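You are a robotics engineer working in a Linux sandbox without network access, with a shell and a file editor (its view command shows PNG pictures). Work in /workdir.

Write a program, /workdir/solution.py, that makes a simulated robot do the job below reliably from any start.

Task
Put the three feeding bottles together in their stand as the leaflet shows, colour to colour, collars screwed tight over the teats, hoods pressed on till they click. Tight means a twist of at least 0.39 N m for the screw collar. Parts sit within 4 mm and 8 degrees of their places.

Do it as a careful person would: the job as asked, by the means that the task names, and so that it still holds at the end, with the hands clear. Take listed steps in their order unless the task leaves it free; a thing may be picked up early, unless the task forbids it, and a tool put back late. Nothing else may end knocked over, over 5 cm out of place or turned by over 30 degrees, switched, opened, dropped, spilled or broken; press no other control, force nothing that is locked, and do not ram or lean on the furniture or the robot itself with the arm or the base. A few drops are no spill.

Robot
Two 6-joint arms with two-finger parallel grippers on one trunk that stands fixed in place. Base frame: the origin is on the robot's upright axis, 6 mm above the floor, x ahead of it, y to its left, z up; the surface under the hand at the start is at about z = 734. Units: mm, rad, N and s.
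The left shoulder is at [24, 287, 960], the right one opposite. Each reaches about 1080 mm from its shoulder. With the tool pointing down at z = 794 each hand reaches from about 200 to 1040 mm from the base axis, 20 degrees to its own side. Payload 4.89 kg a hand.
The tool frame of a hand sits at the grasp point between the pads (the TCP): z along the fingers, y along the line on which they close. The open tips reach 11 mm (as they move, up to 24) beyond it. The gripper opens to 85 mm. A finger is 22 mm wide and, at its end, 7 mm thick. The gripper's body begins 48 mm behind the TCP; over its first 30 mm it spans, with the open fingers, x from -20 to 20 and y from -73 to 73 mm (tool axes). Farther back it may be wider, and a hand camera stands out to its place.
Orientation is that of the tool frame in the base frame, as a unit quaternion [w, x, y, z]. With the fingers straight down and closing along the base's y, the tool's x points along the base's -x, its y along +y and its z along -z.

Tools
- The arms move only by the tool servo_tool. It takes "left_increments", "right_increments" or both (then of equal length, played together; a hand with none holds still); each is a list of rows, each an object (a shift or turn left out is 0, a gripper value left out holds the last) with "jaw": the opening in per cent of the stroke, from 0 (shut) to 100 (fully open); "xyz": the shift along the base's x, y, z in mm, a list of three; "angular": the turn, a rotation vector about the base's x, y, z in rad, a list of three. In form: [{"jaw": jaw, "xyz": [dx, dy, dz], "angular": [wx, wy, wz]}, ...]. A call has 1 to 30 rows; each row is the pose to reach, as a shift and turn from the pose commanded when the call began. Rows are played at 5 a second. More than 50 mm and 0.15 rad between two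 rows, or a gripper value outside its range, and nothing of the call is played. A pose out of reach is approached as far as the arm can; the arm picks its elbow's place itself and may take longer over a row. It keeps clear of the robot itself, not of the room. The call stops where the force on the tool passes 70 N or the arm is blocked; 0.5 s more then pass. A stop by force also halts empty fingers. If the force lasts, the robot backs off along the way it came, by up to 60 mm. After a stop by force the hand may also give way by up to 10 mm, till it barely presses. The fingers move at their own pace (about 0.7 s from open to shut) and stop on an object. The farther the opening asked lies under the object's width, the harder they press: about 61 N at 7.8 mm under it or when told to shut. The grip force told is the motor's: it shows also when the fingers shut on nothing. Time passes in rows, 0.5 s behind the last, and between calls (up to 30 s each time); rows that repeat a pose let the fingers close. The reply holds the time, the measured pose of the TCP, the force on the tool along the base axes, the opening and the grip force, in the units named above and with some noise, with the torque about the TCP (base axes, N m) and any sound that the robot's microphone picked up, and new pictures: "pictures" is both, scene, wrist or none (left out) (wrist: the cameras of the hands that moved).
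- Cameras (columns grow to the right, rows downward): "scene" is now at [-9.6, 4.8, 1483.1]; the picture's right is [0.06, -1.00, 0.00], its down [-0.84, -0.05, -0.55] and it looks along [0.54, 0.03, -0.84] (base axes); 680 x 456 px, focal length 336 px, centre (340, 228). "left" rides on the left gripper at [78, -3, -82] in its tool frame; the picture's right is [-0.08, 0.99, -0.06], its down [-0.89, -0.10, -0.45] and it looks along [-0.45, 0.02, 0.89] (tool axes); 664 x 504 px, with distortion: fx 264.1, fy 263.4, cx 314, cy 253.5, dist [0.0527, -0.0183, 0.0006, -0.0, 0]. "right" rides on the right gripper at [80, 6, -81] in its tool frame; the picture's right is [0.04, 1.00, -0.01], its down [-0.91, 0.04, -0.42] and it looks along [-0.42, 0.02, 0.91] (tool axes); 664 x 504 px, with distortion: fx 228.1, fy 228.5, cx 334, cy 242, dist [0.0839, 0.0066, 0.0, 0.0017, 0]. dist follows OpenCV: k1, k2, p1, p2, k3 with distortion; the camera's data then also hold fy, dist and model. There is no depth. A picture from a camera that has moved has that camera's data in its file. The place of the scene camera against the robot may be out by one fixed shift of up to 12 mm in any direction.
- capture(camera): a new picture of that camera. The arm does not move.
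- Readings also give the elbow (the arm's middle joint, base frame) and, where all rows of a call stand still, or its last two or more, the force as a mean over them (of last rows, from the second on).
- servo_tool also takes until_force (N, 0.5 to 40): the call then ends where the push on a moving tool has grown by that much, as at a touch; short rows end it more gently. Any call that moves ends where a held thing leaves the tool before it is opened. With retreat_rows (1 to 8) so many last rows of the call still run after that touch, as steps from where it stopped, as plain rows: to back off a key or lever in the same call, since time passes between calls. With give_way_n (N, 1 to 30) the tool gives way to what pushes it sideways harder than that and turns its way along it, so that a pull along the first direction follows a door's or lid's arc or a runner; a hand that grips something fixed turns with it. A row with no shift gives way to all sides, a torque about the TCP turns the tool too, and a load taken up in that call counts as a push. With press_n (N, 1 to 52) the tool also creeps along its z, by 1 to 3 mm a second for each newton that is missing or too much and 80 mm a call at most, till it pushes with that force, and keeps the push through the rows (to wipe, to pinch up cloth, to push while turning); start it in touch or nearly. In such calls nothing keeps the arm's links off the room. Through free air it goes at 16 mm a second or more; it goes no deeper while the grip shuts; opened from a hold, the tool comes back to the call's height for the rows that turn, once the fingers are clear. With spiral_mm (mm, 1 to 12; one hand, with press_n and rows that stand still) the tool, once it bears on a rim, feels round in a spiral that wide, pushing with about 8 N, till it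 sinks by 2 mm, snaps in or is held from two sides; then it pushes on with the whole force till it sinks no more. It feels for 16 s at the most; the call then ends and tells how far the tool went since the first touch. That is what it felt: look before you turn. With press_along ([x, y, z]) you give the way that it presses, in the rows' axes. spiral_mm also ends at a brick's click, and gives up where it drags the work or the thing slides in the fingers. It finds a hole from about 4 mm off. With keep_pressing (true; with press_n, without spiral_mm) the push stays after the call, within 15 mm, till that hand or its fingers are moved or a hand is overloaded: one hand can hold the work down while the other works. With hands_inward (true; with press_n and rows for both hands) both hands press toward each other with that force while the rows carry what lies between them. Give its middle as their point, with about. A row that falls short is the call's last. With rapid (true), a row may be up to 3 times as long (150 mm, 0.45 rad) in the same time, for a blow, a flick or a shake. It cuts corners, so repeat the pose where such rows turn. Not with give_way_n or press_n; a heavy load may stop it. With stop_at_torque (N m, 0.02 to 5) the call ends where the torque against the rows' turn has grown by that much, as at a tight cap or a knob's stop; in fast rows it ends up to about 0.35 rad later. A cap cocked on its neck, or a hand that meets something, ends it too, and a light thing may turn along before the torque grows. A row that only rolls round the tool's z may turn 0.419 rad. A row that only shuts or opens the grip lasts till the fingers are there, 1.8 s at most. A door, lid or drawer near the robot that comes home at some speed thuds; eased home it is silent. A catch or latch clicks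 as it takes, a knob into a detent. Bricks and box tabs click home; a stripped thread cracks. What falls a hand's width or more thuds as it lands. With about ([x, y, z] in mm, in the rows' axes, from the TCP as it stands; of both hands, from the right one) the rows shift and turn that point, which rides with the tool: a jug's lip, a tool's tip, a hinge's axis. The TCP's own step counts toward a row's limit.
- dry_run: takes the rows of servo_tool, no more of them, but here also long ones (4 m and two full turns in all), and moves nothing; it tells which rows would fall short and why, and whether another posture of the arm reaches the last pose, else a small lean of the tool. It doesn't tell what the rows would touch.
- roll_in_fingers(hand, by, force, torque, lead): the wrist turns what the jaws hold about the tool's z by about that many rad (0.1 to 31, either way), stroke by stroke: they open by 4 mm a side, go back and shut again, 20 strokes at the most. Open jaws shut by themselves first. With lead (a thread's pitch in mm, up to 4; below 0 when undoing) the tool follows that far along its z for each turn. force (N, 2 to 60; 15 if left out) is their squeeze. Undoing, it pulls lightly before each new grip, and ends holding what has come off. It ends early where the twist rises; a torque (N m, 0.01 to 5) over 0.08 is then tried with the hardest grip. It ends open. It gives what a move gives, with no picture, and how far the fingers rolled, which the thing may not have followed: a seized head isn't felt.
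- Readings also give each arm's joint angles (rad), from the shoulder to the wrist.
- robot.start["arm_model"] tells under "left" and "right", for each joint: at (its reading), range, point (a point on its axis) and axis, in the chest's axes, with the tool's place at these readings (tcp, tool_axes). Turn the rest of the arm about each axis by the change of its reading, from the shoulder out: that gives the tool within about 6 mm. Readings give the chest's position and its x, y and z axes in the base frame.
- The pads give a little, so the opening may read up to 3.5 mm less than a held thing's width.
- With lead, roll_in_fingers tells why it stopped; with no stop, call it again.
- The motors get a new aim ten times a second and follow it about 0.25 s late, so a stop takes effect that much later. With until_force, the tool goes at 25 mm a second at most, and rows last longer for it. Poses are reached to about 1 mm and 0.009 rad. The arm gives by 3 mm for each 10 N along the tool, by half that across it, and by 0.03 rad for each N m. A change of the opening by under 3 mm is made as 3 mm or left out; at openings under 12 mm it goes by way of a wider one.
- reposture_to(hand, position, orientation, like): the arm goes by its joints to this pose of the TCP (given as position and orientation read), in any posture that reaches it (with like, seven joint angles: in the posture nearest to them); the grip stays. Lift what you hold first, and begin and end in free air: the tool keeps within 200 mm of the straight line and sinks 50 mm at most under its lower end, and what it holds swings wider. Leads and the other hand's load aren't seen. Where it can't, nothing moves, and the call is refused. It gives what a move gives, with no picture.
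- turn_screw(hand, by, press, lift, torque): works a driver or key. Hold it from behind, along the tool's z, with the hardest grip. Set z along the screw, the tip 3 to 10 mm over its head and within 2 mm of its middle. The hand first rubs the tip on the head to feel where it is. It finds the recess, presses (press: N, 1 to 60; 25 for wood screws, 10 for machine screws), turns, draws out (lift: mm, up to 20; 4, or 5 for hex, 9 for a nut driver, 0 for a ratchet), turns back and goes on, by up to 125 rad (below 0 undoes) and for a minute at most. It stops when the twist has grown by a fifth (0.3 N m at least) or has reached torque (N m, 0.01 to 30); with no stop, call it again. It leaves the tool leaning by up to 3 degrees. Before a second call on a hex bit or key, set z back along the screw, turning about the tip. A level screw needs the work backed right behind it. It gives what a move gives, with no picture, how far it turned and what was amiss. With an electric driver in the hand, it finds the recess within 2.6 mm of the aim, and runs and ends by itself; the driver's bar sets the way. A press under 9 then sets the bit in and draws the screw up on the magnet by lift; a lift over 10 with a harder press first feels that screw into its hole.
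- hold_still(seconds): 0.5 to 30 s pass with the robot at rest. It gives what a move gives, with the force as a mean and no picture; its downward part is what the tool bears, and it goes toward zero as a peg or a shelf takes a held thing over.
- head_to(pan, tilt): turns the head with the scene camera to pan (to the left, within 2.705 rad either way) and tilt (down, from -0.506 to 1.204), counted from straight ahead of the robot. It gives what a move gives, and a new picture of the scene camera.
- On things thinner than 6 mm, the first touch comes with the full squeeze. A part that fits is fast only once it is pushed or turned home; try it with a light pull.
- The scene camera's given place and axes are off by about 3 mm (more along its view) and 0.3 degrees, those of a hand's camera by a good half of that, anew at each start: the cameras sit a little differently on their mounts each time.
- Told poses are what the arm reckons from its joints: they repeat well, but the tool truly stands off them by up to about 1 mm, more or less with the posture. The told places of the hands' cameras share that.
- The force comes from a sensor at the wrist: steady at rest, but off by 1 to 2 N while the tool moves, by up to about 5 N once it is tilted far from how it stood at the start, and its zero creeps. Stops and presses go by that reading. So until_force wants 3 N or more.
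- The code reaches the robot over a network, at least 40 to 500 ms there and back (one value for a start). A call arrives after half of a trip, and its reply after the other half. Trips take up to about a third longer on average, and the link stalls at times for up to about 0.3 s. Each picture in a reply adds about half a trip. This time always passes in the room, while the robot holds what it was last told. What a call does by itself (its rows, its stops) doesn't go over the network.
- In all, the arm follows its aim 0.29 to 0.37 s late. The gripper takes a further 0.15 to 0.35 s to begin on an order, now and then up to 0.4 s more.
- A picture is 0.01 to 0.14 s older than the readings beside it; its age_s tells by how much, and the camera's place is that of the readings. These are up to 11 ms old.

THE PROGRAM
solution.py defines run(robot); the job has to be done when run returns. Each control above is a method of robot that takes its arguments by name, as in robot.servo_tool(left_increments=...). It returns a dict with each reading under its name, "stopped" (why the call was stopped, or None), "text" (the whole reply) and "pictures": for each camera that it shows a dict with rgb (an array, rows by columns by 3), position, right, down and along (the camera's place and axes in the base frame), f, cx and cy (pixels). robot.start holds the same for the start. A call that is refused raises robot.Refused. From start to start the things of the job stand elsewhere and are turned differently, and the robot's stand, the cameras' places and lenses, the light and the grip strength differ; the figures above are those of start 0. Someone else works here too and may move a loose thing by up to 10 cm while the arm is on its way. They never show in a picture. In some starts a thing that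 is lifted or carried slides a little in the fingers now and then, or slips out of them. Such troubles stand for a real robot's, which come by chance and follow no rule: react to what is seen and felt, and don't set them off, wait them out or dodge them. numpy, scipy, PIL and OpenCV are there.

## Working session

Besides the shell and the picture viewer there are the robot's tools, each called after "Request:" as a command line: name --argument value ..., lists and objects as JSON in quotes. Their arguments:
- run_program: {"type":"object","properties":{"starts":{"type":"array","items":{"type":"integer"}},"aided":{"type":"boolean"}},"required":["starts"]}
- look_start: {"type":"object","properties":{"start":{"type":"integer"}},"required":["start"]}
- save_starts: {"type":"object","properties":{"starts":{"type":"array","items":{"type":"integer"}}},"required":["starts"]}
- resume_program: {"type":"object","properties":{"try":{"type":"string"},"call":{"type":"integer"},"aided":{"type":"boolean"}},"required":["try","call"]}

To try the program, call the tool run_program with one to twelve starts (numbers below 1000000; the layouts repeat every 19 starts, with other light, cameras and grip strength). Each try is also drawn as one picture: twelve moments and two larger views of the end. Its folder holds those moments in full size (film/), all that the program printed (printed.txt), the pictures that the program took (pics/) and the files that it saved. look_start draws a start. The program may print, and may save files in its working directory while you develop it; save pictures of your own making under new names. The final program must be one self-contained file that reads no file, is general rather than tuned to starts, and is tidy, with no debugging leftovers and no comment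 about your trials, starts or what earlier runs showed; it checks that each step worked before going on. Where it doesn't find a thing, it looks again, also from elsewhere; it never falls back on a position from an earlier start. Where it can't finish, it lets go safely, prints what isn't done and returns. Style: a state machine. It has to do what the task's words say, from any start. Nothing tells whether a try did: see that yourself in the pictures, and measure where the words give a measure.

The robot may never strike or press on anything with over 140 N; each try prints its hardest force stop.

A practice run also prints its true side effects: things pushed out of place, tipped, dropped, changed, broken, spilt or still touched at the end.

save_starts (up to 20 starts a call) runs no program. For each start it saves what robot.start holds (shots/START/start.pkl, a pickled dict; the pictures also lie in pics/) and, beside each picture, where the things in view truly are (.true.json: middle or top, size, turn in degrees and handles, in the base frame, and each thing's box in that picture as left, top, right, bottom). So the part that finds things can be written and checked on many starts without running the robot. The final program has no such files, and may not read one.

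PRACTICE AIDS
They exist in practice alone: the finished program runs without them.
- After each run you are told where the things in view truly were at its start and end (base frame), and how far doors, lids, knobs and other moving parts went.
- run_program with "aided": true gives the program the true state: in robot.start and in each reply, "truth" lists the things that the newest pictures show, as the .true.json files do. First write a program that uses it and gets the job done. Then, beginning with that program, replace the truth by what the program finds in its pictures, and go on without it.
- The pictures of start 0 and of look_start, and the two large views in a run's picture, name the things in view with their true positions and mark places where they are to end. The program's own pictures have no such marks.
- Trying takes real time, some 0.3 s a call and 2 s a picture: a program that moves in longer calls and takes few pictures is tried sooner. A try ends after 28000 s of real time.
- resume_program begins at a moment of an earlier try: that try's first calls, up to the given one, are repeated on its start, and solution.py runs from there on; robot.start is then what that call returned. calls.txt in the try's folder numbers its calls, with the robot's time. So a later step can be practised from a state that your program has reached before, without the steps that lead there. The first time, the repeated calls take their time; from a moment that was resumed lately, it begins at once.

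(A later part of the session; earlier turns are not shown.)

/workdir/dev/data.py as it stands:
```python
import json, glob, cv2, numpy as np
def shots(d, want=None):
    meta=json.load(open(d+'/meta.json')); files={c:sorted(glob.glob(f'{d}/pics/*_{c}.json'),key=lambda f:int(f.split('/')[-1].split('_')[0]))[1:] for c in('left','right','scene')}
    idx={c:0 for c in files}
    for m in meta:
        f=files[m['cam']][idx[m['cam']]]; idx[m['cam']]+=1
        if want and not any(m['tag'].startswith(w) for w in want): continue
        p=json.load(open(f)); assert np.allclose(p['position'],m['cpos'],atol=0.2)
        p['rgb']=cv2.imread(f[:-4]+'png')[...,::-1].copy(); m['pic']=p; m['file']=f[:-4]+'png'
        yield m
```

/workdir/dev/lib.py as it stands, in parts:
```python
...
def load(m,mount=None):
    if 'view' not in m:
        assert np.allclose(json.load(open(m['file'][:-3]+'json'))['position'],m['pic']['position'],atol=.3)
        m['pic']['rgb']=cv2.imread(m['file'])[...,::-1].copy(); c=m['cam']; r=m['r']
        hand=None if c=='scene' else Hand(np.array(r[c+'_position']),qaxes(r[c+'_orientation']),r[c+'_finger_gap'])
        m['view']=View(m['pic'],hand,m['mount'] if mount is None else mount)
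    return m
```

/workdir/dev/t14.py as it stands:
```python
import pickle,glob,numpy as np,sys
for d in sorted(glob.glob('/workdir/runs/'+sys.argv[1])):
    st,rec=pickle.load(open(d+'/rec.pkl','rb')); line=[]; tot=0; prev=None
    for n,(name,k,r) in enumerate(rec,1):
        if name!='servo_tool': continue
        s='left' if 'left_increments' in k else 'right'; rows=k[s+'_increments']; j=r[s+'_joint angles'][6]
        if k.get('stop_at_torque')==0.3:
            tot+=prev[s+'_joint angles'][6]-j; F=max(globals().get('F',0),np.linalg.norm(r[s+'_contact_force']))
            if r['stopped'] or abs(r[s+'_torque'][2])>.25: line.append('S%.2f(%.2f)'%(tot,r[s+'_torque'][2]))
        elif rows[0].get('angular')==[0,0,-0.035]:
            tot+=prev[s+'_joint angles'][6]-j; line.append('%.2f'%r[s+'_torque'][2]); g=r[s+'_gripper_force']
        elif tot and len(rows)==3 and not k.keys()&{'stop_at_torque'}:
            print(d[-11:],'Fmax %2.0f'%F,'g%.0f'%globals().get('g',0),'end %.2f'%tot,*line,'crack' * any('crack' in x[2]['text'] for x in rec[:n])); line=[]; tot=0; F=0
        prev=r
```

```bash
cd /workdir && cat src/30_shape* src/35_part*; cat dev/footer.py dev/inject.py dev/ed.py dev/lib.py
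```

```text
# ---------------------------------------------------------------- the parts

class Shape:
    """A body of revolution at scale 1.

    Its corners are (radius, height) pairs that run outwards along the foot, up the outside
    and back in. bands lists the faces that have the part's colour, if not all do.
    """

    def __init__(self, corners, bands=None):
        self.corners = np.array(corners, float)
        self.radius, self.height = self.corners.max(axis=0)
        self.faces = np.diff(self.corners, axis=0)
        self.normals = unit(self.faces[:, ::-1] * [1, -1])
        self.levels = (self.normals * self.corners[:-1]).sum(axis=1)
        self.bands = np.arange(len(self.faces)) if bands is None else np.array(bands)
        rims = [(radius * out + height * UP, np.cross(UP, out)) for radius, height in self.corners[1:] if radius > 0
                for out in heading(np.linspace(0, 2 * np.pi, 8 + int(2 * radius), endpoint=False))]
        self.rims = np.array(rims)

    def face_seen(self, eye, points):
        """The face that the ray from the eye through each point meets first, or -1."""
        rays = unit(points - eye)[:, None, :]
        across, up = self.normals.T
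        rest = self.levels - up * eye[2]
        square, mixed = (rays[..., :2] ** 2).sum(axis=-1), rays[..., :2] @ eye[:2]
        a = across ** 2 * square - (up * rays[..., 2]) ** 2 + 1e-12
        b = across ** 2 * mixed + up * rays[..., 2] * rest
        c = across ** 2 * (eye[:2] @ eye[:2]) - rest ** 2
        root = np.sqrt(np.maximum(b * b - a * c, 0))
        depth = np.stack([(-b - root) / a, (-b + root) / a])
        r = np.sqrt(np.abs(square * depth ** 2 + 2 * mixed * depth + eye[:2] @ eye[:2])) - self.corners[:-1, 0]
        z = eye[2] + depth * rays[..., 2] - self.corners[:-1, 1]
        along = (r * self.faces[:, 0] + z * self.faces[:, 1]) / (self.faces ** 2).sum(axis=1)
        met = (depth > 0) & (np.abs(r * across + z * up) < 0.01) & (np.abs(along - 0.5) <= 0.5)
        depth = np.where(met, depth, np.inf).min(axis=0)
        return np.where(met.any(axis=(0, 2)), depth.argmin(axis=1), -1)

    def coloured(self, eye, points):
        return np.isin(self.face_seen(eye, points), self.bands)

    def edges(self, eye, width):
        """Points, tangents and outward normals where the colour ends, for at least this width on both sides."""
        candidates = [self.rims]
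        for corner, face, (across, up), level in zip(self.corners, self.faces, self.normals, self.levels):
            grazing = (level - up * eye[2]) / (across * np.hypot(eye[0], eye[1]) + 1e-9)
            if abs(grazing) < 1:
                steps = corner + np.linspace(0, 1, 2 + int(np.linalg.norm(face) / 2.5))[1:-1, None] * face
                for out in heading(np.arctan2(eye[1], eye[0]) + np.arccos(grazing) * np.array([1, -1])):
                    points = steps @ [out, UP]
                    candidates.append(np.stack(np.broadcast_arrays(points, unit(face @ [out, UP])), axis=1))
        points, tangents = np.concatenate(candidates).transpose(1, 0, 2)
        normals = unit(np.cross(tangents, points - eye))
        for step in (0.03, width):
            side = 1.0 * self.coloured(eye, points - step * normals) - self.coloured(eye, points + step * normals)
            points, tangents, normals = (v[side != 0] for v in (points, tangents, normals * side[:, None]))
        return points, tangents, normals


SHAPES = {
    "bottle": Shape([(0, 0), (27.0, 0), (27.3, 4.5), (27.2, 15.0), (27.3, 67.4), (27.5, 70.0), (23.1, 75.5),
                     (21.1, 78.0), (20.5, 95.0), (0, 95.0)], bands=(2, 4, 5)),
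    "teat": Shape([(0, 0), (16.0, 0), (16.0, 5.6), (20.3, 5.6), (20.4, 8.3), (14.0, 8.3), (14.0, 21.0),
                   (6.4, 29.8), (4.8, 37.0), (6.0, 41.6), (3.5, 46.3), (0, 46.3)]),
    "collar": Shape([(22.0, 0), (27.0, 0), (27.1, 16.9), (23.1, 16.9), (23.1, 21.6), (21.6, 23.3), (18.6, 23.0),
                     (15.2, 15.5), (22.0, 15.0), (22.0, 0)]),
    "hood": Shape([(0, 0), (26.4, 0), (26.5, 30.0), (23.7, 39.8), (13.5, 46.4), (0, 46.4)]),
}


@dataclass(eq=False)
class Part:
    """A part and its pose: the middle of its foot, and its axis from the foot to the top."""
    kind: str
    colour: str
    scale: float
    foot: np.ndarray
    axis: np.ndarray = field(default_factory=UP.copy)

    @property
    def shape(self):
        return SHAPES[self.kind]

    @property
    def radius(self):
        return self.scale * self.shape.radius

    @property
    def height(self):
        return self.scale * self.shape.height

    @property
    def middle(self):
        return self.foot + self.axis * self.height / 2

    @property
    def tilt(self):
        return float(np.arccos(np.clip(self.axis[2], -1, 1)))

    def extent(self, sign):
        """The height of its highest (1) or lowest (-1) point."""
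        reach = self.shape.corners @ [np.sin(self.tilt), sign * self.axis[2]]
        return self.foot[2] + sign * self.scale * reach.max()

    def resting(self, place, axis=UP):
        """The same part with its middle over a place, lying on that place's level."""
        turned = replace(self, foot=place - axis * self.height / 2, axis=axis)
        return replace(turned, foot=turned.foot + (place[2] - turned.extent(-1)) * UP)

    def axes(self):
        side = unit(np.cross(self.axis, np.eye(3)[np.abs(self.axis).argmin()]))
        return np.array([side, np.cross(self.axis, side), self.axis])

    def to_local(self, points):
        return (points - self.foot) @ self.axes().T / self.scale

    def distance(self, points):
        """How far the points are from the cylinder round the part."""
        along = (points - self.middle) @ self.axis
        across = np.sqrt(np.abs(((points - self.middle) ** 2).sum(axis=-1) - along ** 2))
        return box_distance(np.stack([across - self.radius, np.abs(along) - self.height / 2], axis=-1))

    def spheres(self):
        """Small spheres along the rims of that cylinder."""
        ring = (self.radius - 5) * heading(np.arange(8) * np.pi / 4) @ self.axes()
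        centres = np.vstack([self.foot + height * self.axis + ring for height in (5, self.height - 5)])
        return np.column_stack([centres, np.full(len(centres), 6.0)])


class PartModel:
    """A part's coloured outline. Parameters: a shift, and a turn about the pivot, in the given axes.

    squash is the share of its width, along the second of these axes, that a grip leaves it.
    Edges within core of its axis are left out, as where a teat fills a collar.
    """
    HALO = 0.7

    def __init__(self, part, axes=np.eye(3), pivot=None, squash=1.0, core=0.0):
        self.part, self.axes, self.core = part, axes, core
        self.pivot = part.middle if pivot is None else pivot
        self.squash = axes.T @ np.diag([1.0, squash, 1.0]) @ axes

    def turn(self, values):
        return Rotation.from_rotvec(values[3:] @ self.axes).as_matrix()

    def moved(self, values, points):
        return (points - self.pivot) @ self.squash @ self.turn(values).T + self.pivot + values[:3] @ self.axes

    def posed(self, values):
        return replace(self.part, foot=self.moved(values, self.part.foot), axis=self.turn(values) @ self.part.axis)

    def outlines(self, values, view):
        part, own = self.part, self.part.axes()
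        eye = (view.position - self.pivot - values[:3] @ self.axes) @ self.turn(values) @ np.linalg.inv(self.squash)
        width = min(2.5 / view.pixels_per_mm(part.middle), 4.0)
        points, tangents, outwards = part.shape.edges(part.to_local(eye + self.pivot), width)
        seen = np.hypot(points[:, 0], points[:, 1]) >= self.core
        points = part.foot + part.scale * points @ own
        seen &= ~view.hides(self.moved(values, points))
        return [Outline(part.colour, points[seen], tangents[seen] @ own, outwards[seen] @ own, 2.0)]

    def project(self, values, view, points):
        return view.project(self.moved(values, points))

    def fit(self, views, spread, reaches=(6, 4, 2, 2)):
        """The part as the pictures show it, and the share of its outline that fits."""
        values, share = fit_outlines(self, views, np.zeros(6), spread, reaches)
        return self.posed(values), share


def fit_upright(part, views, rise=0.0):
    """A part in the stand as the pictures show it, and the share of its outline that fits."""
    return PartModel(part, core=20.0 * (part.kind == "collar")).fit(views, (4, 4, rise, 0, 0, 0), (8, 5, 3, 2))


def compare(part, view, slack=0.0):
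    """How like the picture the part is, at the best place within slack on its level, and the part there."""
    cell = 2.5
    sight = unit(part.middle - view.position)
    across = unit(np.cross(sight, view.axes[1]))
    own, more = int((np.hypot(part.radius, part.height / 2) + 8) / cell), int(slack / cell)
    steps = cell * np.arange(-own - more, own + more + 1)
    grid = part.middle + np.stack(np.meshgrid(steps, steps), axis=-1) @ [across, np.cross(sight, across)]
    inner = grid[more:len(grid) - more, more:len(grid) - more]
    faces = part.shape.face_seen(part.to_local(view.position), part.to_local(inner).reshape(-1, 3))
    faces = faces.reshape(inner.shape[:2])
    seen = view.sees(inner)
    if seen[faces >= 0].sum() <= 0.7 * (faces >= 0).sum():
        return None, part
    window = cv2.dilate(np.uint8(faces >= 0), cv2.getStructuringElement(cv2.MORPH_ELLIPSE, (9, 9))) * seen
    pattern = cv2.GaussianBlur(np.float32(np.isin(faces, part.shape.bands)), (0, 0), 0.6)
    tint = cv2.GaussianBlur(view.sample(view.tint(part.colour), view.project(grid)), (0, 0), 0.5)
    match = correlate(tint, pattern, window)
    row, column = np.unravel_index(match.argmax(), match.shape)
    middle = view.on_level(view.project(grid[row + own, column + own]), part.middle[2])
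    return float(match.max()), replace(part, foot=part.foot + middle - part.middle)


def likeness(part, views):
    """How like the part is in the views that show it. The worst third may have it covered, and is left out."""
    scores = [compare(part, view)[0] for view in views if view.sees(part.middle)]
    scores = sorted(score for score in scores if score is not None)
    return float(np.mean(scores[len(scores) // 3:])) if len(scores) > 1 else 0.85 * sum(scores)


def resting_axes(kind):
    """The ways in which a part can lie, upright first, as one list of axes for each tilt."""
    return [[np.cos(tilt) * UP + np.sin(tilt) * heading(yaw)
             for yaw in np.linspace(0, 2 * np.pi, 12 if np.sin(tilt) > 0.1 else 1, endpoint=False)]
            for tilt in np.radians(RESTING_TILTS[kind])]


def poses_at(part, view, pixel, stand):
    """Rough poses of a part that could show at this pixel: the best for each height and tilt."""
    for height, axes in product(RESTING_HEIGHTS, resting_axes(part.kind)):
        level, tries = stand.foot[2] + stand.scale * height, []
        for axis in axes:
            middle = view.on_level(pixel, part.resting(level * UP, axis).middle[2])
            if height == 0 or stand.under(middle):
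                tries.append(compare(part.resting(at_height(middle, level), axis), view, part.height / 2.5))
        score, guess = max(tries, key=lambda one: one[0] or 0, default=(0, None))
        if (score or 0) > 0.55:
            yield guess


def sightings(wanted, views, stand, fitted):
    """Parts like the wanted ones, other than the fitted ones, with their likeness, the likeliest first."""
    table = stand.foot[2]
    blobs = [(view, colour, pixel) for view in views for colour in HUES
             if any(part.colour == colour for part in wanted) for pixel in view.blobs(colour, table + 25)]
    blobs.sort(key=lambda blob: abs(level_distance(blob[0].on_level(blob[2], table), blob[0].position) - 120))
    found = []
    for view, colour, pixel in blobs:
        ray = np.linspace(view.on_level(pixel, table), view.on_level(pixel, table + 160), 40)
        sure = [part for score, part in found if score > 0.87]
        met = [part for part in sure + fitted if part.colour == colour and part.distance(ray).min() < 2]
        if not on_table(ray[0]) or any(part in sure for part in met):
            continue
        kinds = {part.kind for part in wanted if part.colour == colour} - {part.kind for part in met}
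        for kind in sorted(kinds):
            for guess in poses_at(Part(kind, colour, stand.scale, ray[0]), view, pixel, stand):
                showing = [other for other in views if other.sees(guess.middle)]
                guess, _ = PartModel(guess).fit(showing, LEANING if stand.under(guess.middle) else RESTING, (6, 3, 2))
                found.append((likeness(guess, showing), guess))
    return sorted((one for one in found if one[0] > 0.6), key=first, reverse=True)


def find_parts(wanted, views, stand, fitted):
    """The likeliest sighting of each wanted part, no two of them in one place, and whether all are sure."""
    missing, parts, least = [(part.kind, part.colour) for part in wanted], [], 1.0
    for score, part in sightings(wanted, views, stand, fitted):
        if (part.kind, part.colour) in missing and all(other.distance(part.middle) > 5 for other in parts):
            missing.remove((part.kind, part.colour))
            parts, least = parts + [part], score
    return parts, not missing and least > 0.8


def closest_pose(rough, views, stand):
    """The pose that fits close views of a part best, however it lies, or None if the last view doesn't bear it out."""
    guesses = [part for _, part in sightings([rough], views, stand, [])]
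    fits = []
    for guess in [rough] + [part for part in guesses if level_distance(part.middle, rough.middle) < 35][:6]:
        resting, share = PartModel(guess).fit(views, RESTING, (8, 4, 2, 2))
        fits.append((share + 0.1, resting))
        leaning, share = PartModel(resting).fit(views, LEANING, (8, 6, 4, 2, 2))
        fits.append((share, leaning))
    share, part = max(fits, key=first)
    return part if share > 0.5 and PartModel(part).fit(views[-1:], RESTING, (2,))[1] > 0.35 else None


# ======== dev footer: logging only ========
import pickle as _pk, time as _tm, traceback as _tb
np.set_printoptions(precision=1, suppress=True, linewidth=220)
_LOG = open('log.txt', 'w'); _G = {'n': 0, 'truth': None, 't': 0, 'rec': []}
_NAME = {'bottle': 'feeding bottle', 'teat': 'latex teat', 'collar': 'screw collar', 'hood': 'teat hood'}
def _log(*a): print(_G['n'], 't%.0f' % _G['t'], *a, file=_LOG, flush=True)
def _err(part):
    T = [t for t in _G['truth'] or [] if t['name'] == _NAME[part.kind]]
    if not T: return ''
    t = min(T, key=lambda t: np.linalg.norm(t['centre'] - part.middle))
    return 'ERR %s truetilt %s' % (part.middle - t['centre'], t['tilt'])
def _ps(p): return 'None' if p is None else '%s %s %s tilt %.1f %s' % (p.colour, p.kind, p.middle, np.degrees(p.tilt), _err(p))
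def _rel():
    T = _G['truth'] or []
    return [(c['centre'][:2], (c['yaw'] - b['yaw']) % 360) for c in T for b in T if c['name'] == 'screw collar' and b['name'] == 'feeding bottle' and level_distance(c['centre'], b['centre']) < 8]
class _Proxy:
    def __init__(s, r): s.r = r; s.start = r.start; s.Refused = r.Refused; s.hook = None
    def __getattr__(s, name):
        def call(**k):
            if s.hook:
                r = s.hook(name, k)
                if r is not None: return r
            _G['n'] += 1
            try: r = getattr(s.r, name)(**k)
            except s.Refused as e: _log('  REFUSED', name, e); raise
            _G['t'] = r.get('time', _G['t'])
            if r.get('pictures') and r.get('truth') is not None: _G['truth'] = r['truth']
            _G['rec'].append((name, k, {**r, 'pictures': {c: {a: b for a, b in p.items() if a != 'rgb'} for c, p in (r.get('pictures') or {}).items()}}))
            ex = [l[:110] for l in r['text'].split('\n') if not l.startswith(('time', 'left_', 'right_', 'chest', 'head pan', 'truth')) and 'joints allow' not in l]
            ex = ['TOUCH' if 'changed by as much' in l else l for l in ex]
            h = 'left' if 'left_increments' in k else 'right'
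            o = {a: b for a, b in k.items() if 'increments' not in a and a != 'press_along'}; rows = k.get(h + '_increments', [])
            if name == 'servo_tool': _log('   .', h[0], len(rows), 'jaw' * ('jaw' in rows[0]), o or '', np.array(r[h + '_position']), 'F', np.array(r[h + '_contact_force']), 'Tz', r[h + '_torque'][2], 'g', r[h + '_finger_gap'], r[h + '_gripper_force'], 'j7', r[h + '_joint angles'][6], *ex)
            else: _log('   .', name, *ex)
            return r
        return call
def _wrap(owner, name, after):
    f = owner[name] if isinstance(owner, dict) else owner.__dict__[name]
    static = isinstance(f, staticmethod); g = f.__func__ if static else f
    def w(*a, **k):
        r = g(*a, **k); after(r, *a); return r
    if isinstance(owner, dict): owner[name] = w
    else: setattr(owner, name, staticmethod(w) if static else w)
def _state(name):
    f = getattr(Job, name)
    def w(self):
        if name != 'choose': _log('==', name.upper(), self.step, self.colour, self.arm.side)
        try: return f(self)
        except Setback as e: _log('!! SETBACK', e); raise
    setattr(Job, name, w)
for _s in State: _state(_s.name.lower())
_wrap(globals(), 'fit_outlines', lambda r, *a: _G.update(share=round(r[1], 2)))
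_wrap(Job, 'calibrate', lambda r, s, arm, *a: _log('calib', arm.side, _G['share'], s.bench.stand.foot, '%.3f' % s.bench.stand.scale, arm.mount_error[:3], [(t['centre'], t['foot_top_z'], round(t['size'][0] / 280, 3)) for t in _G['truth'] or [] if 'stand' in t['name']]))
_wrap(globals(), 'find_parts', lambda r, w, views, *a: [_log('found', _ps(p), '%.2f' % likeness(p, views)) for p in r[0]] + [_log('found', len(r[0]), 'of', len(w), r[1])])
_wrap(globals(), 'closest_pose', lambda r, p, views, *a: _log('pose', _ps(r), r and '%.2f' % PartModel(r).fit(views, [.01] * 6, (2,))[1]))
_wrap(globals(), 'seen_in_hand', lambda r, l, v: _log('inhand', r and (r.foot - l.foot, 'pitch %.1f' % np.degrees(upright_pitch(r)), _err(carried(r, v.hand)), '%.2f' % fit_in_hand(r, v, np.zeros(3), (2,))[0])))
_wrap(globals(), 'has_slid', lambda r, l, v: _log('slid', r, _G['share'], _err(carried(l, v.hand))))
_wrap(Job, 'locate', lambda r, p, *a: _log('locate', _ps(r), 'shift', r.foot - p.foot, _G['share']))
_wrap(Job, 'close_on', lambda r, s, arm, p: _log('gripped', 'pitch %.0f' % np.degrees(arm.hand.pitch), arm.hand.gap, arm.load.foot, arm.load.axis))
_wrap(Job, 'track_stand', lambda r, s, v: _log('stand', s.bench.stand.foot, _G['share']))
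_wrap(Job, 'lower_in', lambda r, s, arm, goal: _log('lowered', r, arm.hand.position - goal.position, 'snap' * arm.heard_snap))
_wrap(Job, 'screw', lambda r, *a: _log('TWIST %.2f' % r))
_wrap(Job, 'progress_seen', lambda r, s, c, *a: _log('progress', c, s.bench.progress[c], '->', r[0], r[1] and (r[1].foot - s.bench.stand.well(c))[:2]))
_wrap(Job, 'plan_screwing', lambda p, s: _log('plan', p and (p.holder.side, np.degrees([p.hold.yaw, p.hold.pitch, p.yaw]), p.stroke)))
_wrap(Job, 'nip_up', lambda r, arm, rest: (arm.look() if _G['truth'] else 0, _log('nip %.2f' % r, _rel())))
_wrap(Job, 'measure_collar', lambda r, *a: _log('relyaw', _rel()))
def run(robot):
    p = _Proxy(robot); t0 = _tm.process_time(); _G['truth'] = robot.start.get('truth')
    try:
        job = Job(p)
        if '_inject' in globals(): p.hook = _inject(job, p)
        job.run()
    except Exception:
        _log(_tb.format_exc()); print(_tb.format_exc()[-600:])
    finally:
        _log('cpu', round(_tm.process_time() - t0), 'TRUTH', [(t['name'][-6:], t['centre'], t['tilt'], t['foot_top_z']) for t in _G['truth'] or []])
        _pk.dump({a.side: a.mount_error for a in job.arms}, open('job.pkl', 'wb'))
        _pk.dump(({k: v for k, v in robot.start.items() if k != 'pictures'}, _G['rec']), open('rec.pkl', 'wb'))

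# ======== dev: let go of loads at random moments, to exercise the recovery ========
def _inject(job, proxy):
    rng = np.random.default_rng(int(abs(proxy.start['left_position'][0]) * 1000 + abs(proxy.start['pictures']['left']['f']) * 100) + _SEED)
    Job.MOST_VISITS[State.RECOVER] = 22; Job.MOST_VISITS[State.SURVEY] = 22
    S = {'at': None, 'k': 0, 'drops': Counter()}
    once = set(); plan0 = Job.plan_screwing; seen0 = Job.progress_seen
    def plan(self):
        if self.colour == 'blue' and 'room' not in once: once.add('room'); return None
        return plan0(self)
    def seen(self, colour, view):
        done, top = seen0(self, colour, view)
        if not self.bench.pending() and colour != 'green' and once.isdisjoint({colour, 'x%d' % (_G['n'] // 12)}):
            once.add(colour); top = replace(top, foot=top.foot + [4, 0, 0])
        return done, top
    if _STATES: Job.plan_screwing = plan; Job.progress_seen = seen
    def hook(name, k):
        arm = job.arm; key = arm.side + '_increments'
        if arm.load is None: S['at'] = None; return
        if name != 'servo_tool' or key not in k or len(k[key]) < 2 or 'press_n' in k: return
        if S['at'] is None:
            S['k'] = 0
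            S['at'] = rng.choice(5, p=[.04, .5, .26, .17, .03]) if rng.random() < 0.6 and S['drops'][arm.load.kind] < _MOST + (arm.load.kind == 'collar') and lengthwise(arm.load) else 99
        if S['k'] == S['at']:
            rows = k[key]; i = int(len(rows) * rng.random() ** 0.7)
            rows[i] = {**rows[i], 'jaw': 100.0}; k[key] = rows[:i + 2]; S['drops'][arm.load.kind] += 1
            _log('>> INJECT', arm.load.kind, S['at'], i, len(rows), job.bench.stand.to_local(carried(arm.load, arm.hand).foot + rows[i]['xyz']))
        S['k'] += 1
    return hook
_SEED, _STATES, _MOST = 2, True, 1
def sub(f,a,b,cnt=1):
    f='/workdir/'+f; s=open(f).read(); assert s.count(a)>=1,(f,a); open(f,'w').write(s.replace(a,b,cnt))
def between(f,a,b,new):
    f='/workdir/'+f; s=open(f).read(); i=s.index(a); j=s.index(b,i) if b else len(s); open(f,'w').write(s[:i]+new+s[j:])
import sys,pickle,json,time; sys.path.insert(0,'/workdir/dev')
from sol import *
import sol
from data import shots
np.set_printoptions(precision=2,suppress=True,linewidth=200)
KIND={'feeding bottle':'bottle','latex teat':'teat','screw collar':'collar','teat hood':'hood'}
def qaxes(q): return Rotation.from_quat([*q[1:],q[0]]).as_matrix().T
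def views(starts,tags):
    cal=pickle.load(open('/workdir/keep/cal.pkl','rb'))
    for s in starts:
        for m in shots(f'/workdir/keep/c{s}',tags):
            if m['cam']=='scene': continue
            c=cal[s,m['cam']]
            m['view']=View(m['pic'],Hand(np.array(m['p']),qaxes(m['q']),m['gap']),c[5:]); m['cal']=c; m['start']=s
            yield m
def colour_of(part,view):
    if part.kind=='teat': return 'amber'
    l=PartModel(part).outlines(np.zeros(6),view)[0]
    if len(l.points)==0: return 'pink'
    px=view.project(l.points-2*l.outwards)
    return max(COLOURS,key=lambda c:view.sample(view.tint(c),px).mean())
def true_part(t,m):
    k=KIND[t['name']]; s=m['cal'][4]; z=t['centre'][2]-SHAPES[k].height*s/2
    if abs(z-m['cal'][2])<2.5: z=m['cal'][2]
    p=Part(k,'amber',s,np.array([*t['centre'][:2],z])); p.colour=colour_of(p,m['view']); return p
def crop(m,part,extra=(),size=280):
    v=m['view']; c=v.project(part.middle); r=v.pixels_per_mm(part.middle)*np.hypot(part.radius,part.height/2)*1.35; k=size/2/r
    im=cv2.warpAffine(m['pic']['rgb'],np.array([[k,0,size/2-k*c[0]],[0,k,size/2-k*c[1]]]),(size,size),flags=cv2.INTER_CUBIC)[...,::-1].copy()
    for p,col in ((part,(0,255,255)),*[(e,(255,255,255)) for e in extra]):
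        for q in v.project(PartModel(p).outlines(np.zeros(6),v)[0].points): cv2.circle(im,tuple(np.int32(16*((q-c)*k+size/2))),14,col,-1,cv2.LINE_AA,4)
    return im
def sheet(ims,path,cols=6):
    ims=list(ims)
    while len(ims)%cols: ims.append(ims[0]*0)
    cv2.imwrite(path,np.vstack([np.hstack(ims[i:i+cols]) for i in range(0,len(ims),cols)]))
import glob,os
def run_views(d, mount=None):
    """yield (call number, meta dict with 'view', 'pic', 'truth') for a run folder"""
    st,rec=pickle.load(open(d+'/rec.pkl','rb'))
    files={c:sorted(glob.glob(f'{d}/pics/*_{c}.json'),key=lambda f:int(f.split('/')[-1].split('_')[0]))[1:] for c in('left','right','scene')}
    idx={c:0 for c in files}; out={}
    mounts={}
    if os.path.exists(d+'/job.pkl'): mounts=pickle.load(open(d+'/job.pkl','rb'))
    for n,(name,k,r) in enumerate(rec,1):
        for c,p in r['pictures'].items():
            f=files[c][idx[c]]; idx[c]+=1
            out[n]=dict(n=n,cam=c,file=f[:-4]+'png',pic=p,r=r,truth=r.get('truth'),mount=mounts.get(c,np.zeros(6)))
    return out
def load(m,mount=None):
    if 'view' not in m:
        assert np.allclose(json.load(open(m['file'][:-3]+'json'))['position'],m['pic']['position'],atol=.3)
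        m['pic']['rgb']=cv2.imread(m['file'])[...,::-1].copy(); c=m['cam']; r=m['r']
        hand=None if c=='scene' else Hand(np.array(r[c+'_position']),qaxes(r[c+'_orientation']),r[c+'_finger_gap'])
        m['view']=View(m['pic'],hand,m['mount'] if mount is None else mount)
    return m
```

```bash
cd /workdir && ls runs | tail -12; for s in 6 12; do echo "=== $s"; grep -n "SETBACK\|INJECT\|leant\|out of reach\|blocked" runs/017_start$s/log.txt | cut -c1-230; done; python3 dev/t14.py '017_*'
```

```text
015_start15
015_start16
015_start2
015_start8
016_start1
016_start3
016_start4
016_start5
017_start10
017_start12
017_start6
017_start9
=== 6
72:50 t122 >> INJECT bottle 1 7 11 [-103.    57.4  118.2]
74:51 t125 !! SETBACK a part slipped out of the fingers
156:95 t272 !! SETBACK the pink bottle is not where it was
374:234 t602 !! SETBACK a part slipped out of the fingers
436:269 t688 >> INJECT teat 2 2 3 [ -0.1   3.4 128.4]
438:270 t690 !! SETBACK a part slipped out of the fingers
504:311 t798 !! SETBACK the left hand met something on its way down
513:316 t811 !! SETBACK the left hand met something on its way down
514:316 t811 !! SETBACK the left hand met something on its way down
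1108:752 t1768 >> INJECT hood 1 5 6 [-42.3  47.1 171.7]
1110:753 t1770 !! SETBACK a part slipped out of the fingers
1229:835 t1964 !! SETBACK the green hood is not where it should be
=== 12
77:53 t135 >> INJECT bottle 3 8 15 [ 0.2  4.8 66.4]
79:54 t138 !! SETBACK a part slipped out of the fingers
285:181 t391 >> INJECT collar 1 7 9 [-72.9 -40.9 167.9]
287:182 t393 !! SETBACK a part slipped out of the fingers
371:234 t512 >> INJECT collar 1 5 11 [ -41.3 -120.8  105.3]
373:235 t515 !! SETBACK a part slipped out of the fingers
798:569 t1359 >> INJECT hood 1 6 8 [160.3 -16.  169.9]
800:570 t1362 !! SETBACK a part slipped out of the fingers
017_start12 Fmax  6 g0 end 14.73 S14.73(-0.48) 
017_start12 Fmax 12 g0 end 14.42 S14.42(-0.13) 
017_start12 Fmax  4 g0 end -14.61 S-14.61(-0.51) 
/017_start6 Fmax  6 g0 end -13.90 S-13.90(-0.01) 
/017_start6 Fmax 20 g0 end 13.76 S13.75(0.05) S13.76(0.08) 
/017_start6 Fmax  7 g0 end 14.38 S14.38(0.34) 
/017_start9 Fmax  8 g0 end -12.59 S-12.59(-0.08) 
```

```bash
cd /workdir && grep -n "out of reach" runs/017_start10/log.txt | head -8 | cut -c1-330; python3 - <<'P'
import pickle
st,rec=pickle.load(open('/workdir/runs/017_start10/rec.pkl','rb'))
import re
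n=0
for i,(name,k,r) in enumerate(rec,1):
    if 'out of reach' in r['text']:
        print(i,name,r['stopped']); print(r['text'][:1500]); n+=1
        if n>0: break
print(st['arm_model'])
P
```

```text
150:95 t253    . r 3   [297.2 319.4 887.6] F [ 0.6  0.8 -0.9] Tz -0.01 g 67.2 0.0 j7 0.04 right hand out of reach, approached as far as the arm can: row 3 (row 3: the arm would meet the other arm; sho
153:97 t256    . r 3   [296.6 318.4 887.7] F [ 0.4  0.4 -0.3] Tz 0.0 g 67.2 0.1 j7 0.04 right hand out of reach, approached as far as the arm can: row 2 (row 2: the arm would meet the other arm; sho
154:98 t257    . r 12  {'until_force': 6.0} [296.7 318.4 887.5] F [ 0.4  0.6 -0.4] Tz 0.01 g 67.2 0.1 j7 0.04 right hand out of reach, approached as far as the arm can: row 1 (row 1: the arm would meet the other arm; sho
155:99 t259    . r 12  {'until_force': 6.0} [296.8 318.4 887.6] F [ 0.3  0.2 -0.5] Tz -0.01 g 67.2 0.1 j7 0.04 right hand out of reach, approached as far as the arm can: row 1 (row 1: the arm would meet the other arm; sho
202:123 t334    . r 24   [295.8 277.8 909.5] F [ 0.4  0.2 -0.3] Tz -0.01 g 67.2 0.1 j7 -0.374 right hand out of reach, approached as far as the arm can: row 23 (row 23: the arm would meet the other arm; s
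204:125 t337    . r 3   [296.2 277.6 909.6] F [ 0.4 -0.4 -0.1] Tz 0.0 g 67.2 0.0 j7 -0.38 right hand out of reach, approached as far as the arm can: row 2 (row 2: the arm would meet the other arm; sho
207:127 t340    . r 3   [296.3 277.6 909.6] F [ 0.3 -0.1  0.1] Tz -0.01 g 67.2 0.1 j7 -0.382 right hand out of reach, approached as far as the arm can: row 2 (row 2: the arm would meet the other arm; sho
208:128 t342    . r 16  {'until_force': 6.0} [296.3 277.6 909.6] F [0.2 0.3 0.2] Tz -0.01 g 67.2 0.1 j7 -0.382 right hand out of reach, approached as far as the arm can: row 1 (row 1: the arm would meet the other arm; sho
95 servo_tool None
time: 253.0
left_position: [419.7, 559.9, 1054.5]
left_orientation: [0.0, 0.003, 1.0, -0.001]
left_contact_force: [-0.5, 0.8, -0.1]
left_torque: [-0.09, -0.05, -0.03]
left_finger_gap: 85.1
left_gripper_force: 0.0
left_joint angles: [-0.726, -0.295, 0.0, 2.046, 1.749, 1.571, -0.731]
left_elbow: [-28.1, 333.0, 1366.9]
right_position: [297.2, 319.4, 887.6]
right_orientation: [0.001, -0.5, 0.866, 0.0]
right_contact_force: [0.6, 0.8, -0.9]
right_torque: [-0.12, 0.08, -0.01]
right_finger_gap: 67.2
right_gripper_force: 0.0
right_joint angles: [1.087, 0.771, 0.0, 1.152, 1.925, 1.573, 0.04]
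right_elbow: [192.0, -154.0, 1264.9]
right hand out of reach, approached as far as the arm can: row 3 (row 3: the arm would meet the other arm; short by 39.0 mm and 0.0 rad)
right joints allow a turn about the tool's z of: [0.349, 0.0]
chest position: [-0.1, 0.1, 959.9]
chest axes: [[1.0, 0.0, 0.0], [0.0, 1.0, 0.0], [0.0, 0.0, 1.0]]
head pan, tilt: [-0.002, 0.951]
{'left': {'at': [0.09634, 0.26267, 0.0, 1.48911, 1.75231, 1.5708, 0.09582], 'range': [[-2.96706, 2.96706], [-1.65806, 1.95477], [0.0, 0.0], [0.03491, 2.86234], [-1.15192, 4.76475], [-2.96706, 2.96706], [-3.05433, 3.05433]], 'point': [[60.0, 420.0, 0.0], [46.7, 282.6, 0.0], [46.7, 282.6, 0.0], [169.2, 402.4, 410.4], [553.0, 365.3, 339.8], [540.8, 238.9, 339.8], [640.4, 229.3, 239.9]], 'axis': [[0.0, 0.0, -1.0], [0.0962, 0.9954, 0.0], [0.0, 0.0, 0.0], [0.0962, 0.9954, 0.0], [-0.0962, -0.9954, 0.0], [0.9954, -0.0962, 0.0005], [-0.0005, 0.0001, 1.0]], 'slides': [False, False, False, False, False, False, False], 'tcp': [640.4, 229.3, 97.8], 'tool_axes': [[-1.0, 0.0005, -0.0005], [0.0005, 1.0, -0.0001], [0.0005, -0.0001, -1.0]]}, 'right': {'at': [-0.11257, 0.24557, 0.0, 1.44409, 1.68913, 1.57062, -0.11467], 'range': [[-2.96706, 2.96706], [-1.65806, 1.95477], [0.0, 0.0], [0.03491, 2.86234], [-1.15192, 4.76475], [-2.96706, 2.96706], [-3.05433, 3.05433]], 'point': [[60.0, -420.0, 0.0], [75.5, -282.9, 0.0], [75.5, -282.9, 0.0], [163.5, -424.7, 412.2], [550.2, -468.4, 365.8], [564.5, -342.2, 365.8], [663.8, -353.4, 265.7]], 'axis': [[0.0, 0.0, 1.0], [0.1123, 0.9937, 0.0], [0.0, 0.0, 0.0], [0.1123, 0.9937, 0.0], [-0.1123, -0.9937, 0.0], [-0.9937, 0.1123, 0.0005], [-0.0005, 0.0002, -1.0]], 'slides': [False, False, False, False, False, False, False], 'tcp': [663.7, -353.4, 123.7], 'tool_axes': [[-1.0, -0.0021, 0.0005], [-0.0021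, 1.0, 0.0002], [-0.0005, 0.0002, -1.0]]}}
```

```bash
cd /workdir && sed -n '135,157p;362,376p' runs/017_start6/log.txt | cut -c1-250; echo ...; sed -n '470,540p' runs/017_start6/log.txt | cut -c1-220
```

```text
90 t234    . l 1  {'pictures': 'wrist'} [ 723.6  -46.5 1023.3] F [-0.4 -0.1  0.5] Tz 0.01 g 85.1 0.0 j7 0.442
90 t234 found amber teat [371.9  46.4 755.5] tilt 0.0 ERR [-0.1  0.4 -0.5] truetilt 0 0.96
90 t234 found green hood [720.5 167.9 755.6] tilt 0.0 ERR [-0.5  0.9 -0.4] truetilt 0 0.96
90 t234 found amber teat [569.2  -1.3 755.5] tilt 0.0 ERR [ 0.2  0.7 -0.5] truetilt 0 0.96
90 t234 found amber teat [ 383.8 -349.   755.5] tilt 0.0 ERR [-0.2  2.  -0.5] truetilt 0 0.96
90 t234 found pink hood [ 585.5 -279.6  755.6] tilt 0.0 ERR [-0.5  1.4 -0.4] truetilt 0 0.95
90 t234 found green collar [ 376.  -533.9  744.4] tilt 0.0 ERR [ 1.   1.1 -0.6] truetilt 0 0.93
90 t234 found pink bottle [524.  260.4 779. ] tilt 0.0 ERR [ 0.   0.4 -1. ] truetilt 0 0.91
90 t234 found pink collar [ 339.6 -261.6  744.4] tilt 0.0 ERR [ 0.6  1.4 -0.6] truetilt 0 0.90
90 t234 found green bottle [480.2  94.1 779. ] tilt 0.0 ERR [ 0.2  0.1 -1. ] truetilt 0 0.90
90 t234 found blue collar [402.  -55.2 744.4] tilt 0.0 ERR [ 0.   0.8 -0.6] truetilt 0 0.87
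90 t234 found blue hood [ 621.4 -202.3  755.6] tilt 0.0 ERR [-0.6  1.7 -0.4] truetilt 0 0.82
90 t234 found blue bottle [ 571.5 -165.   759.7] tilt 90.0 ERR [-0.5  1.   0.7] truetilt 90 0.70
90 t234 found 12 of 12 False
90 t234 == PICK bottle pink left
91 t266    . l 1 jaw  [ 723.7  -46.5 1023.4] F [ 0.  -0.3  0.4] Tz 0.01 g 65.9 0.1 j7 0.442
92 t269    . l 11   [581.5 260.5 885. ] F [ 0.  -0.1  0.2] Tz 0.0 g 65.9 0.0 j7 0.044
93 t270    . l 1  {'pictures': 'wrist'} [581.8 260.3 885.1] F [-0.1 -0.3  0. ] Tz 0.0 g 65.9 0.1 j7 0.044
94 t271    . l 3   [509.4 260.5 884.6] F [ 0.6 -0.4  0.3] Tz 0.01 g 65.9 0.0 j7 0.051
95 t272    . l 1  {'pictures': 'wrist'} [509.3 260.5 884.7] F [ 0.2 -0.6  0.4] Tz -0.01 g 65.9 0.0 j7 0.051
95 t272 pose None None
95 t272 !! SETBACK the pink bottle is not where it was
95 t272 == RECOVER bottle pink left
225 t586    . l 1 jaw  [ 492.4 -230.5  890.1] F [-0.4 -0.2 -0.4] Tz -0.01 g 52.5 0.0 j7 -0.318
226 t588    . l 7   [619.7 -30.4 838.3] F [-0.2 -0.9  0.1] Tz -0.01 g 52.5 0.1 j7 -0.033
227 t589    . l 1  {'pictures': 'wrist'} [619.8 -30.3 838.1] F [-0.6 -1.1 -0.2] Tz -0.01 g 52.5 0.0 j7 -0.033
228 t591    . l 3   [556.    6.3 837.6] F [ 0.1 -1.2 -0.5] Tz -0.01 g 52.5 0.0 j7 -0.037
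229 t592    . l 1  {'pictures': 'wrist'} [556.3   6.1 837.7] F [-0.1 -1.5  0. ] Tz -0.02 g 52.5 0.1 j7 -0.037
229 t592 pose amber teat [569.3  -1.6 755.5] tilt 0.0 ERR [ 0.3  0.4 -0.5] truetilt 0 1.00
230 t594    . l 3   [569.5  -1.7 821.9] F [-0.8 -0.8  0.4] Tz -0.01 g 52.5 0.1 j7 -0.037
231 t597    . l 12  {'until_force': 6.0} [569.3  -1.6 765.2] F [ 0.  -0.6  0.7] Tz 0.01 g 52.5 0.0 j7 -0.037
232 t598    . l 1 jaw  [569.3  -1.6 765.3] F [ 0.1 -0.4  0.7] Tz 0.01 g 31.4 0.0 j7 -0.037
233 t600    . l 1 jaw  [569.5  -1.7 766.4] F [-0.3 -0.4  3.5] Tz -0.01 g 21.5 6.8 j7 -0.037
233 t600 gripped pitch -0 21.5 [ 0.2 -0.  33.2] [ 0.  0. -1.]
234 t602    . l 2   [569.6  -1.5 792. ] F [-0.6 -1.  -0.5] Tz -0.02 g 24.1 0.1 j7 -0.037 stopped in row 2 (left hand): the held thing left the tool; the commanded pose is now the measured one
234 t602 !! SETBACK a part slipped out of the fingers
234 t602 == RECOVER teat blue left
235 t606    . l 17   [ 419.3  560.3 1052.8] F [-0.2 -1.1 -0.4] Tz -0.03 g 20.0 0.1 j7 -0.73
...
292 t734 found amber teat [371.9  46.4 755.5] tilt 0.0 ERR [-0.1  0.4 -0.5] truetilt 0 0.96
292 t734 found green hood [719.9 168.1 755.6] tilt 0.0 ERR [-1.1  1.1 -0.4] truetilt 0 0.96
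292 t734 found amber teat [ 478.9 -168.6  843.5] tilt 84.7 ERR [-0.1  1.4  0.5] truetilt 83 0.96
292 t734 found amber teat [ 384.2 -349.2  755.5] tilt 0.0 ERR [ 0.2  1.8 -0.5] truetilt 0 0.96
292 t734 found pink hood [ 585.5 -279.6  755.6] tilt 0.0 ERR [-0.5  1.4 -0.4] truetilt 0 0.95
292 t734 found blue hood [ 621.1 -202.1  755.6] tilt 0.0 ERR [-0.9  1.9 -0.4] truetilt 0 0.94
292 t734 found green collar [ 376.2 -534.1  744.4] tilt 0.0 ERR [ 1.2  0.9 -0.6] truetilt 0 0.93
292 t734 found pink collar [ 339.8 -261.8  744.4] tilt 0.0 ERR [ 0.8  1.2 -0.6] truetilt 0 0.91
292 t734 found blue collar [401.9 -55.3 744.4] tilt 0.0 ERR [-0.1  0.7 -0.6] truetilt 0 0.88
292 t734 found 9 of 9 True
292 t734 == PICK teat blue left
293 t752    . r 4   [ 419.7 -559.7 1052.7] F [ 0.  -0.1  0.8] Tz 0.01 g 85.1 0.0 j7 -0.731
294 t754    . l 1 jaw  [ 419.5  559.8 1052.7] F [ 0.1 -1.1  0.8] Tz -0.03 g 52.5 0.0 j7 -0.728
295 t759    . l 18   [ 525.9 -132.9  922.6] F [ 0.  -1.2  0.6] Tz -0.02 g 52.5 0.1 j7 1.325
296 t760    . l 1  {'pictures': 'wrist'} [ 524.7 -133.9  921.2] F [-0.2 -0.6  0.5] Tz -0.03 g 52.5 0.0 j7 1.326
297 t762    . l 3   [ 466.5 -178.   921.3] F [-0.2 -0.7 -0.5] Tz -0.02 g 52.5 0.0 j7 1.429
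298 t763    . l 1  {'pictures': 'wrist'} [ 466.7 -177.9  921.4] F [-0.1 -0.9 -0.4] Tz -0.02 g 52.5 0.1 j7 1.428
298 t763 pose amber teat [ 479.4 -169.1  843.5] tilt 84.7 ERR [0.4 0.9 0.5] truetilt 83 0.88
299 t769    . l 22   [ 485.1 -162.4  921.9] F [ 0.  -0.9  0.3] Tz -0.01 g 52.5 0.0 j7 -1.405
300 t770    . l 1   [ 486.1 -161.5  921.6] F [-0.1 -1.1 -0.4] Tz -0.02 g 52.5 0.1 j7 -1.538
301 t771    . l 1  {'pictures': 'wrist'} [ 486.  -161.6  921.6] F [-0.4 -1.3 -0.1] Tz -0.02 g 52.5 0.1 j7 -1.536
302 t776    . l 23   [ 472.3 -175.3  921.5] F [ 0.5 -0.7  0. ] Tz -0.02 g 52.5 0.1 j7 1.361
303 t777    . l 1   [ 471.3 -176.2  921.6] F [-0.1 -0.4  0. ] Tz -0.02 g 52.5 0.0 j7 1.494
304 t778    . l 1  {'pictures': 'wrist'} [ 471.3 -176.1  921.7] F [ 0.1 -0.6  0.2] Tz -0.02 g 52.5 0.1 j7 1.492
304 t778 pose amber teat [ 479.4 -169.2  843.5] tilt 84.7 ERR [0.4 0.8 0.5] truetilt 83 0.91
305 t783    . l 8   [ 477.5 -171.3  905.3] F [-1.4 -0.7 -1.2] Tz -0.02 g 52.5 0.0 j7 1.016
306 t786    . l 12  {'until_force': 6.0} [ 476.8 -171.2  848.6] F [-1.5 -0.1 -1.4] Tz 0.06 g 52.5 0.1 j7 1.016
307 t787    . l 1 jaw  [ 477.  -171.2  849. ] F [-1.2 -1.2 -0.8] Tz -0.02 g 38.9 31.7 j7 1.016
307 t787 gripped pitch -47 38.9 [ 7.4  0.  19.1] [-0.6  0.  -0.8]
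308 t788    . l 2   [ 476.6 -171.1  874. ] F [-1.7 -1.1 -2.3] Tz -0.01 g 38.9 30.9 j7 1.016
308 t788 == SET_DOWN teat blue left
309 t794    . l 22   [558.3  25.5 821.5] F [-0.1 -0.4 -0.1] Tz -0.01 g 38.9 31.2 j7 -0.073
310 t797    . l 12  {'until_force': 6.0} [558.7  25.7 774.1] F [-0.4 -0.6 -0.5] Tz 0.02 g 38.9 31.5 j7 -0.07 TOUCH
311 t798    . l 2  {'until_force': 6.0} [558.2  25.4 772.6] F [-0.2 -0.3 -1. ] Tz -0.01 g 38.9 31.3 j7 -0.072 TOUCH
311 t798 !! SETBACK the left hand met something on its way down
311 t798 == RECOVER teat blue left
311 t798 == INSPECT teat blue left
312 t801    . l 14   [ 493.1 -176.6 1023.9] F [-0.4 -0.3  0.5] Tz -0.03 g 38.9 31.6 j7 0.757
313 t802    . l 1  {'pictures': 'wrist'} [ 493.4 -176.3 1023.9] F [-0.5 -0.6 -0.1] Tz -0.03 g 38.9 32.0 j7 0.756
313 t802 == SET_DOWN teat blue left
314 t807    . l 15   [483.5  76.2 822.5] F [-0.7 -0.5  0.1] Tz 0.03 g 38.9 31.4 j7 -0.099
315 t810    . l 12  {'until_force': 6.0} [483.9  76.2 771.3] F [-0.8 -0.2 -0.6] Tz 0.02 g 38.9 31.5 j7 -0.099 TOUCH
316 t811    . l 2  {'until_force': 6.0} [483.   76.5 769.5] F [-0.9 -0.4 -0.5] Tz 0.04 g 38.9 31.4 j7 -0.096 TOUCH
316 t811 !! SETBACK the left hand met something on its way down
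316 t811 !! SETBACK the left hand met something on its way down
316 t811 == RECOVER teat blue left
316 t811 == INSPECT teat blue left
317 t815    . l 15   [ 493.  -177.4 1023.6] F [0.2 0.  0. ] Tz -0.03 g 38.9 31.8 j7 0.757
318 t816    . l 1  {'pictures': 'wrist'} [ 493.3 -177.1 1023.5] F [-0.2 -0.3  0.1] Tz -0.01 g 38.9 31.6 j7 0.756
318 t816 == SET_DOWN teat blue left
319 t820    . l 16   [608.8 100.4 821.9] F [-0.4 -0.3 -1. ] Tz 0.0 g 38.9 31.0 j7 -0.222
320 t824    . l 12  {'until_force': 6.0} [608.9 100.2 769.6] F [-1.  -0.4 -0.2] Tz 0.04 g 38.9 31.8 j7 -0.222 TOUCH
321 t825    . l 1  {'until_force': 6.0} [607.9 101.5 767.8] F [-2.1 -1.1  4. ] Tz 0.0 g 38.9 31.5 j7 -0.222
322 t826    . l 13  {'until_force': 4.0} [608.1 101.8 767.9] F [ 0.3 -0.5  0.5] Tz 0.01 g 38.9 31.3 j7 -0.222 TOUCH
323 t827    . l 1 jaw  [608.1 101.7 767.9] F [-0.4 -0.3 -0.4] Tz 0.0 g 52.9 0.0 j7 -0.222
324 t828    . l 3   [597.6 107.4 806.1] F [-0.2 -0.4 -0.3] Tz 0.0 g 52.9 0.1 j7 -0.22
325 t831    . l 8   [ 537.3 -138.6  938. ] F [-0.2 -0.8 -0.1] Tz -0.03 g 52.9 0.1 j7 -0.103
326 t832    . l 1  {'pictures': 'wrist'} [ 537.5 -138.2  937.8] F [ 0.  -0.3  0.2] Tz -0.03 g 52.9 0.1 j7 -0.103
326 t832 stand [ 463.4 -176.7  733.2] 0.98
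326 t832 progress pink 1 -> 1 [ 0.3 -2.3]
327 t834    . l 4   [ 508.8 -220.6  936.9] F [ 0.  -0.1  0.4] Tz -0.03 g 52.9 0.1 j7 0.002
328 t834    . l 1  {'pictures': 'wrist'} [ 509.  -219.9  937.4] F [-0.6 -0.9  0.7] Tz -0.02 g 52.9 0.0 j7 0.003
328 t834 stand [ 463.4 -176.8  733.2] 0.96
328 t834 progress blue 1 -> 0 None
329 t836    . l 4   [ 479.7 -301.3  937.1] F [ 0.  -0.6  0.9] Tz -0.02 g 52.9 0.0 j7 0.098
330 t837    . l 1  {'pictures': 'wrist'} [ 479.5 -301.3  937.4] F [ 0.  -0.6  0.7] Tz -0.02 g 52.9 0.0 j7 0.098
330 t837 stand [ 463.2 -176.7  733.2] 0.99
330 t837 progress green 1 -> 1 [-0.1  0.5]
330 t837 == SURVEY teat blue left
331 t840    . l 7   [ 443.5  -86.4 1022.6] F [ 0.  -1.2  0.1] Tz -0.04 g 52.9 0.1 j7 0.712
332 t840    . l 1  {'pictures': 'wrist'} [ 443.   -86.8 1022.8] F [-0.5 -1.1  0.3] Tz -0.03 g 52.9 0.1 j7 0.712
```

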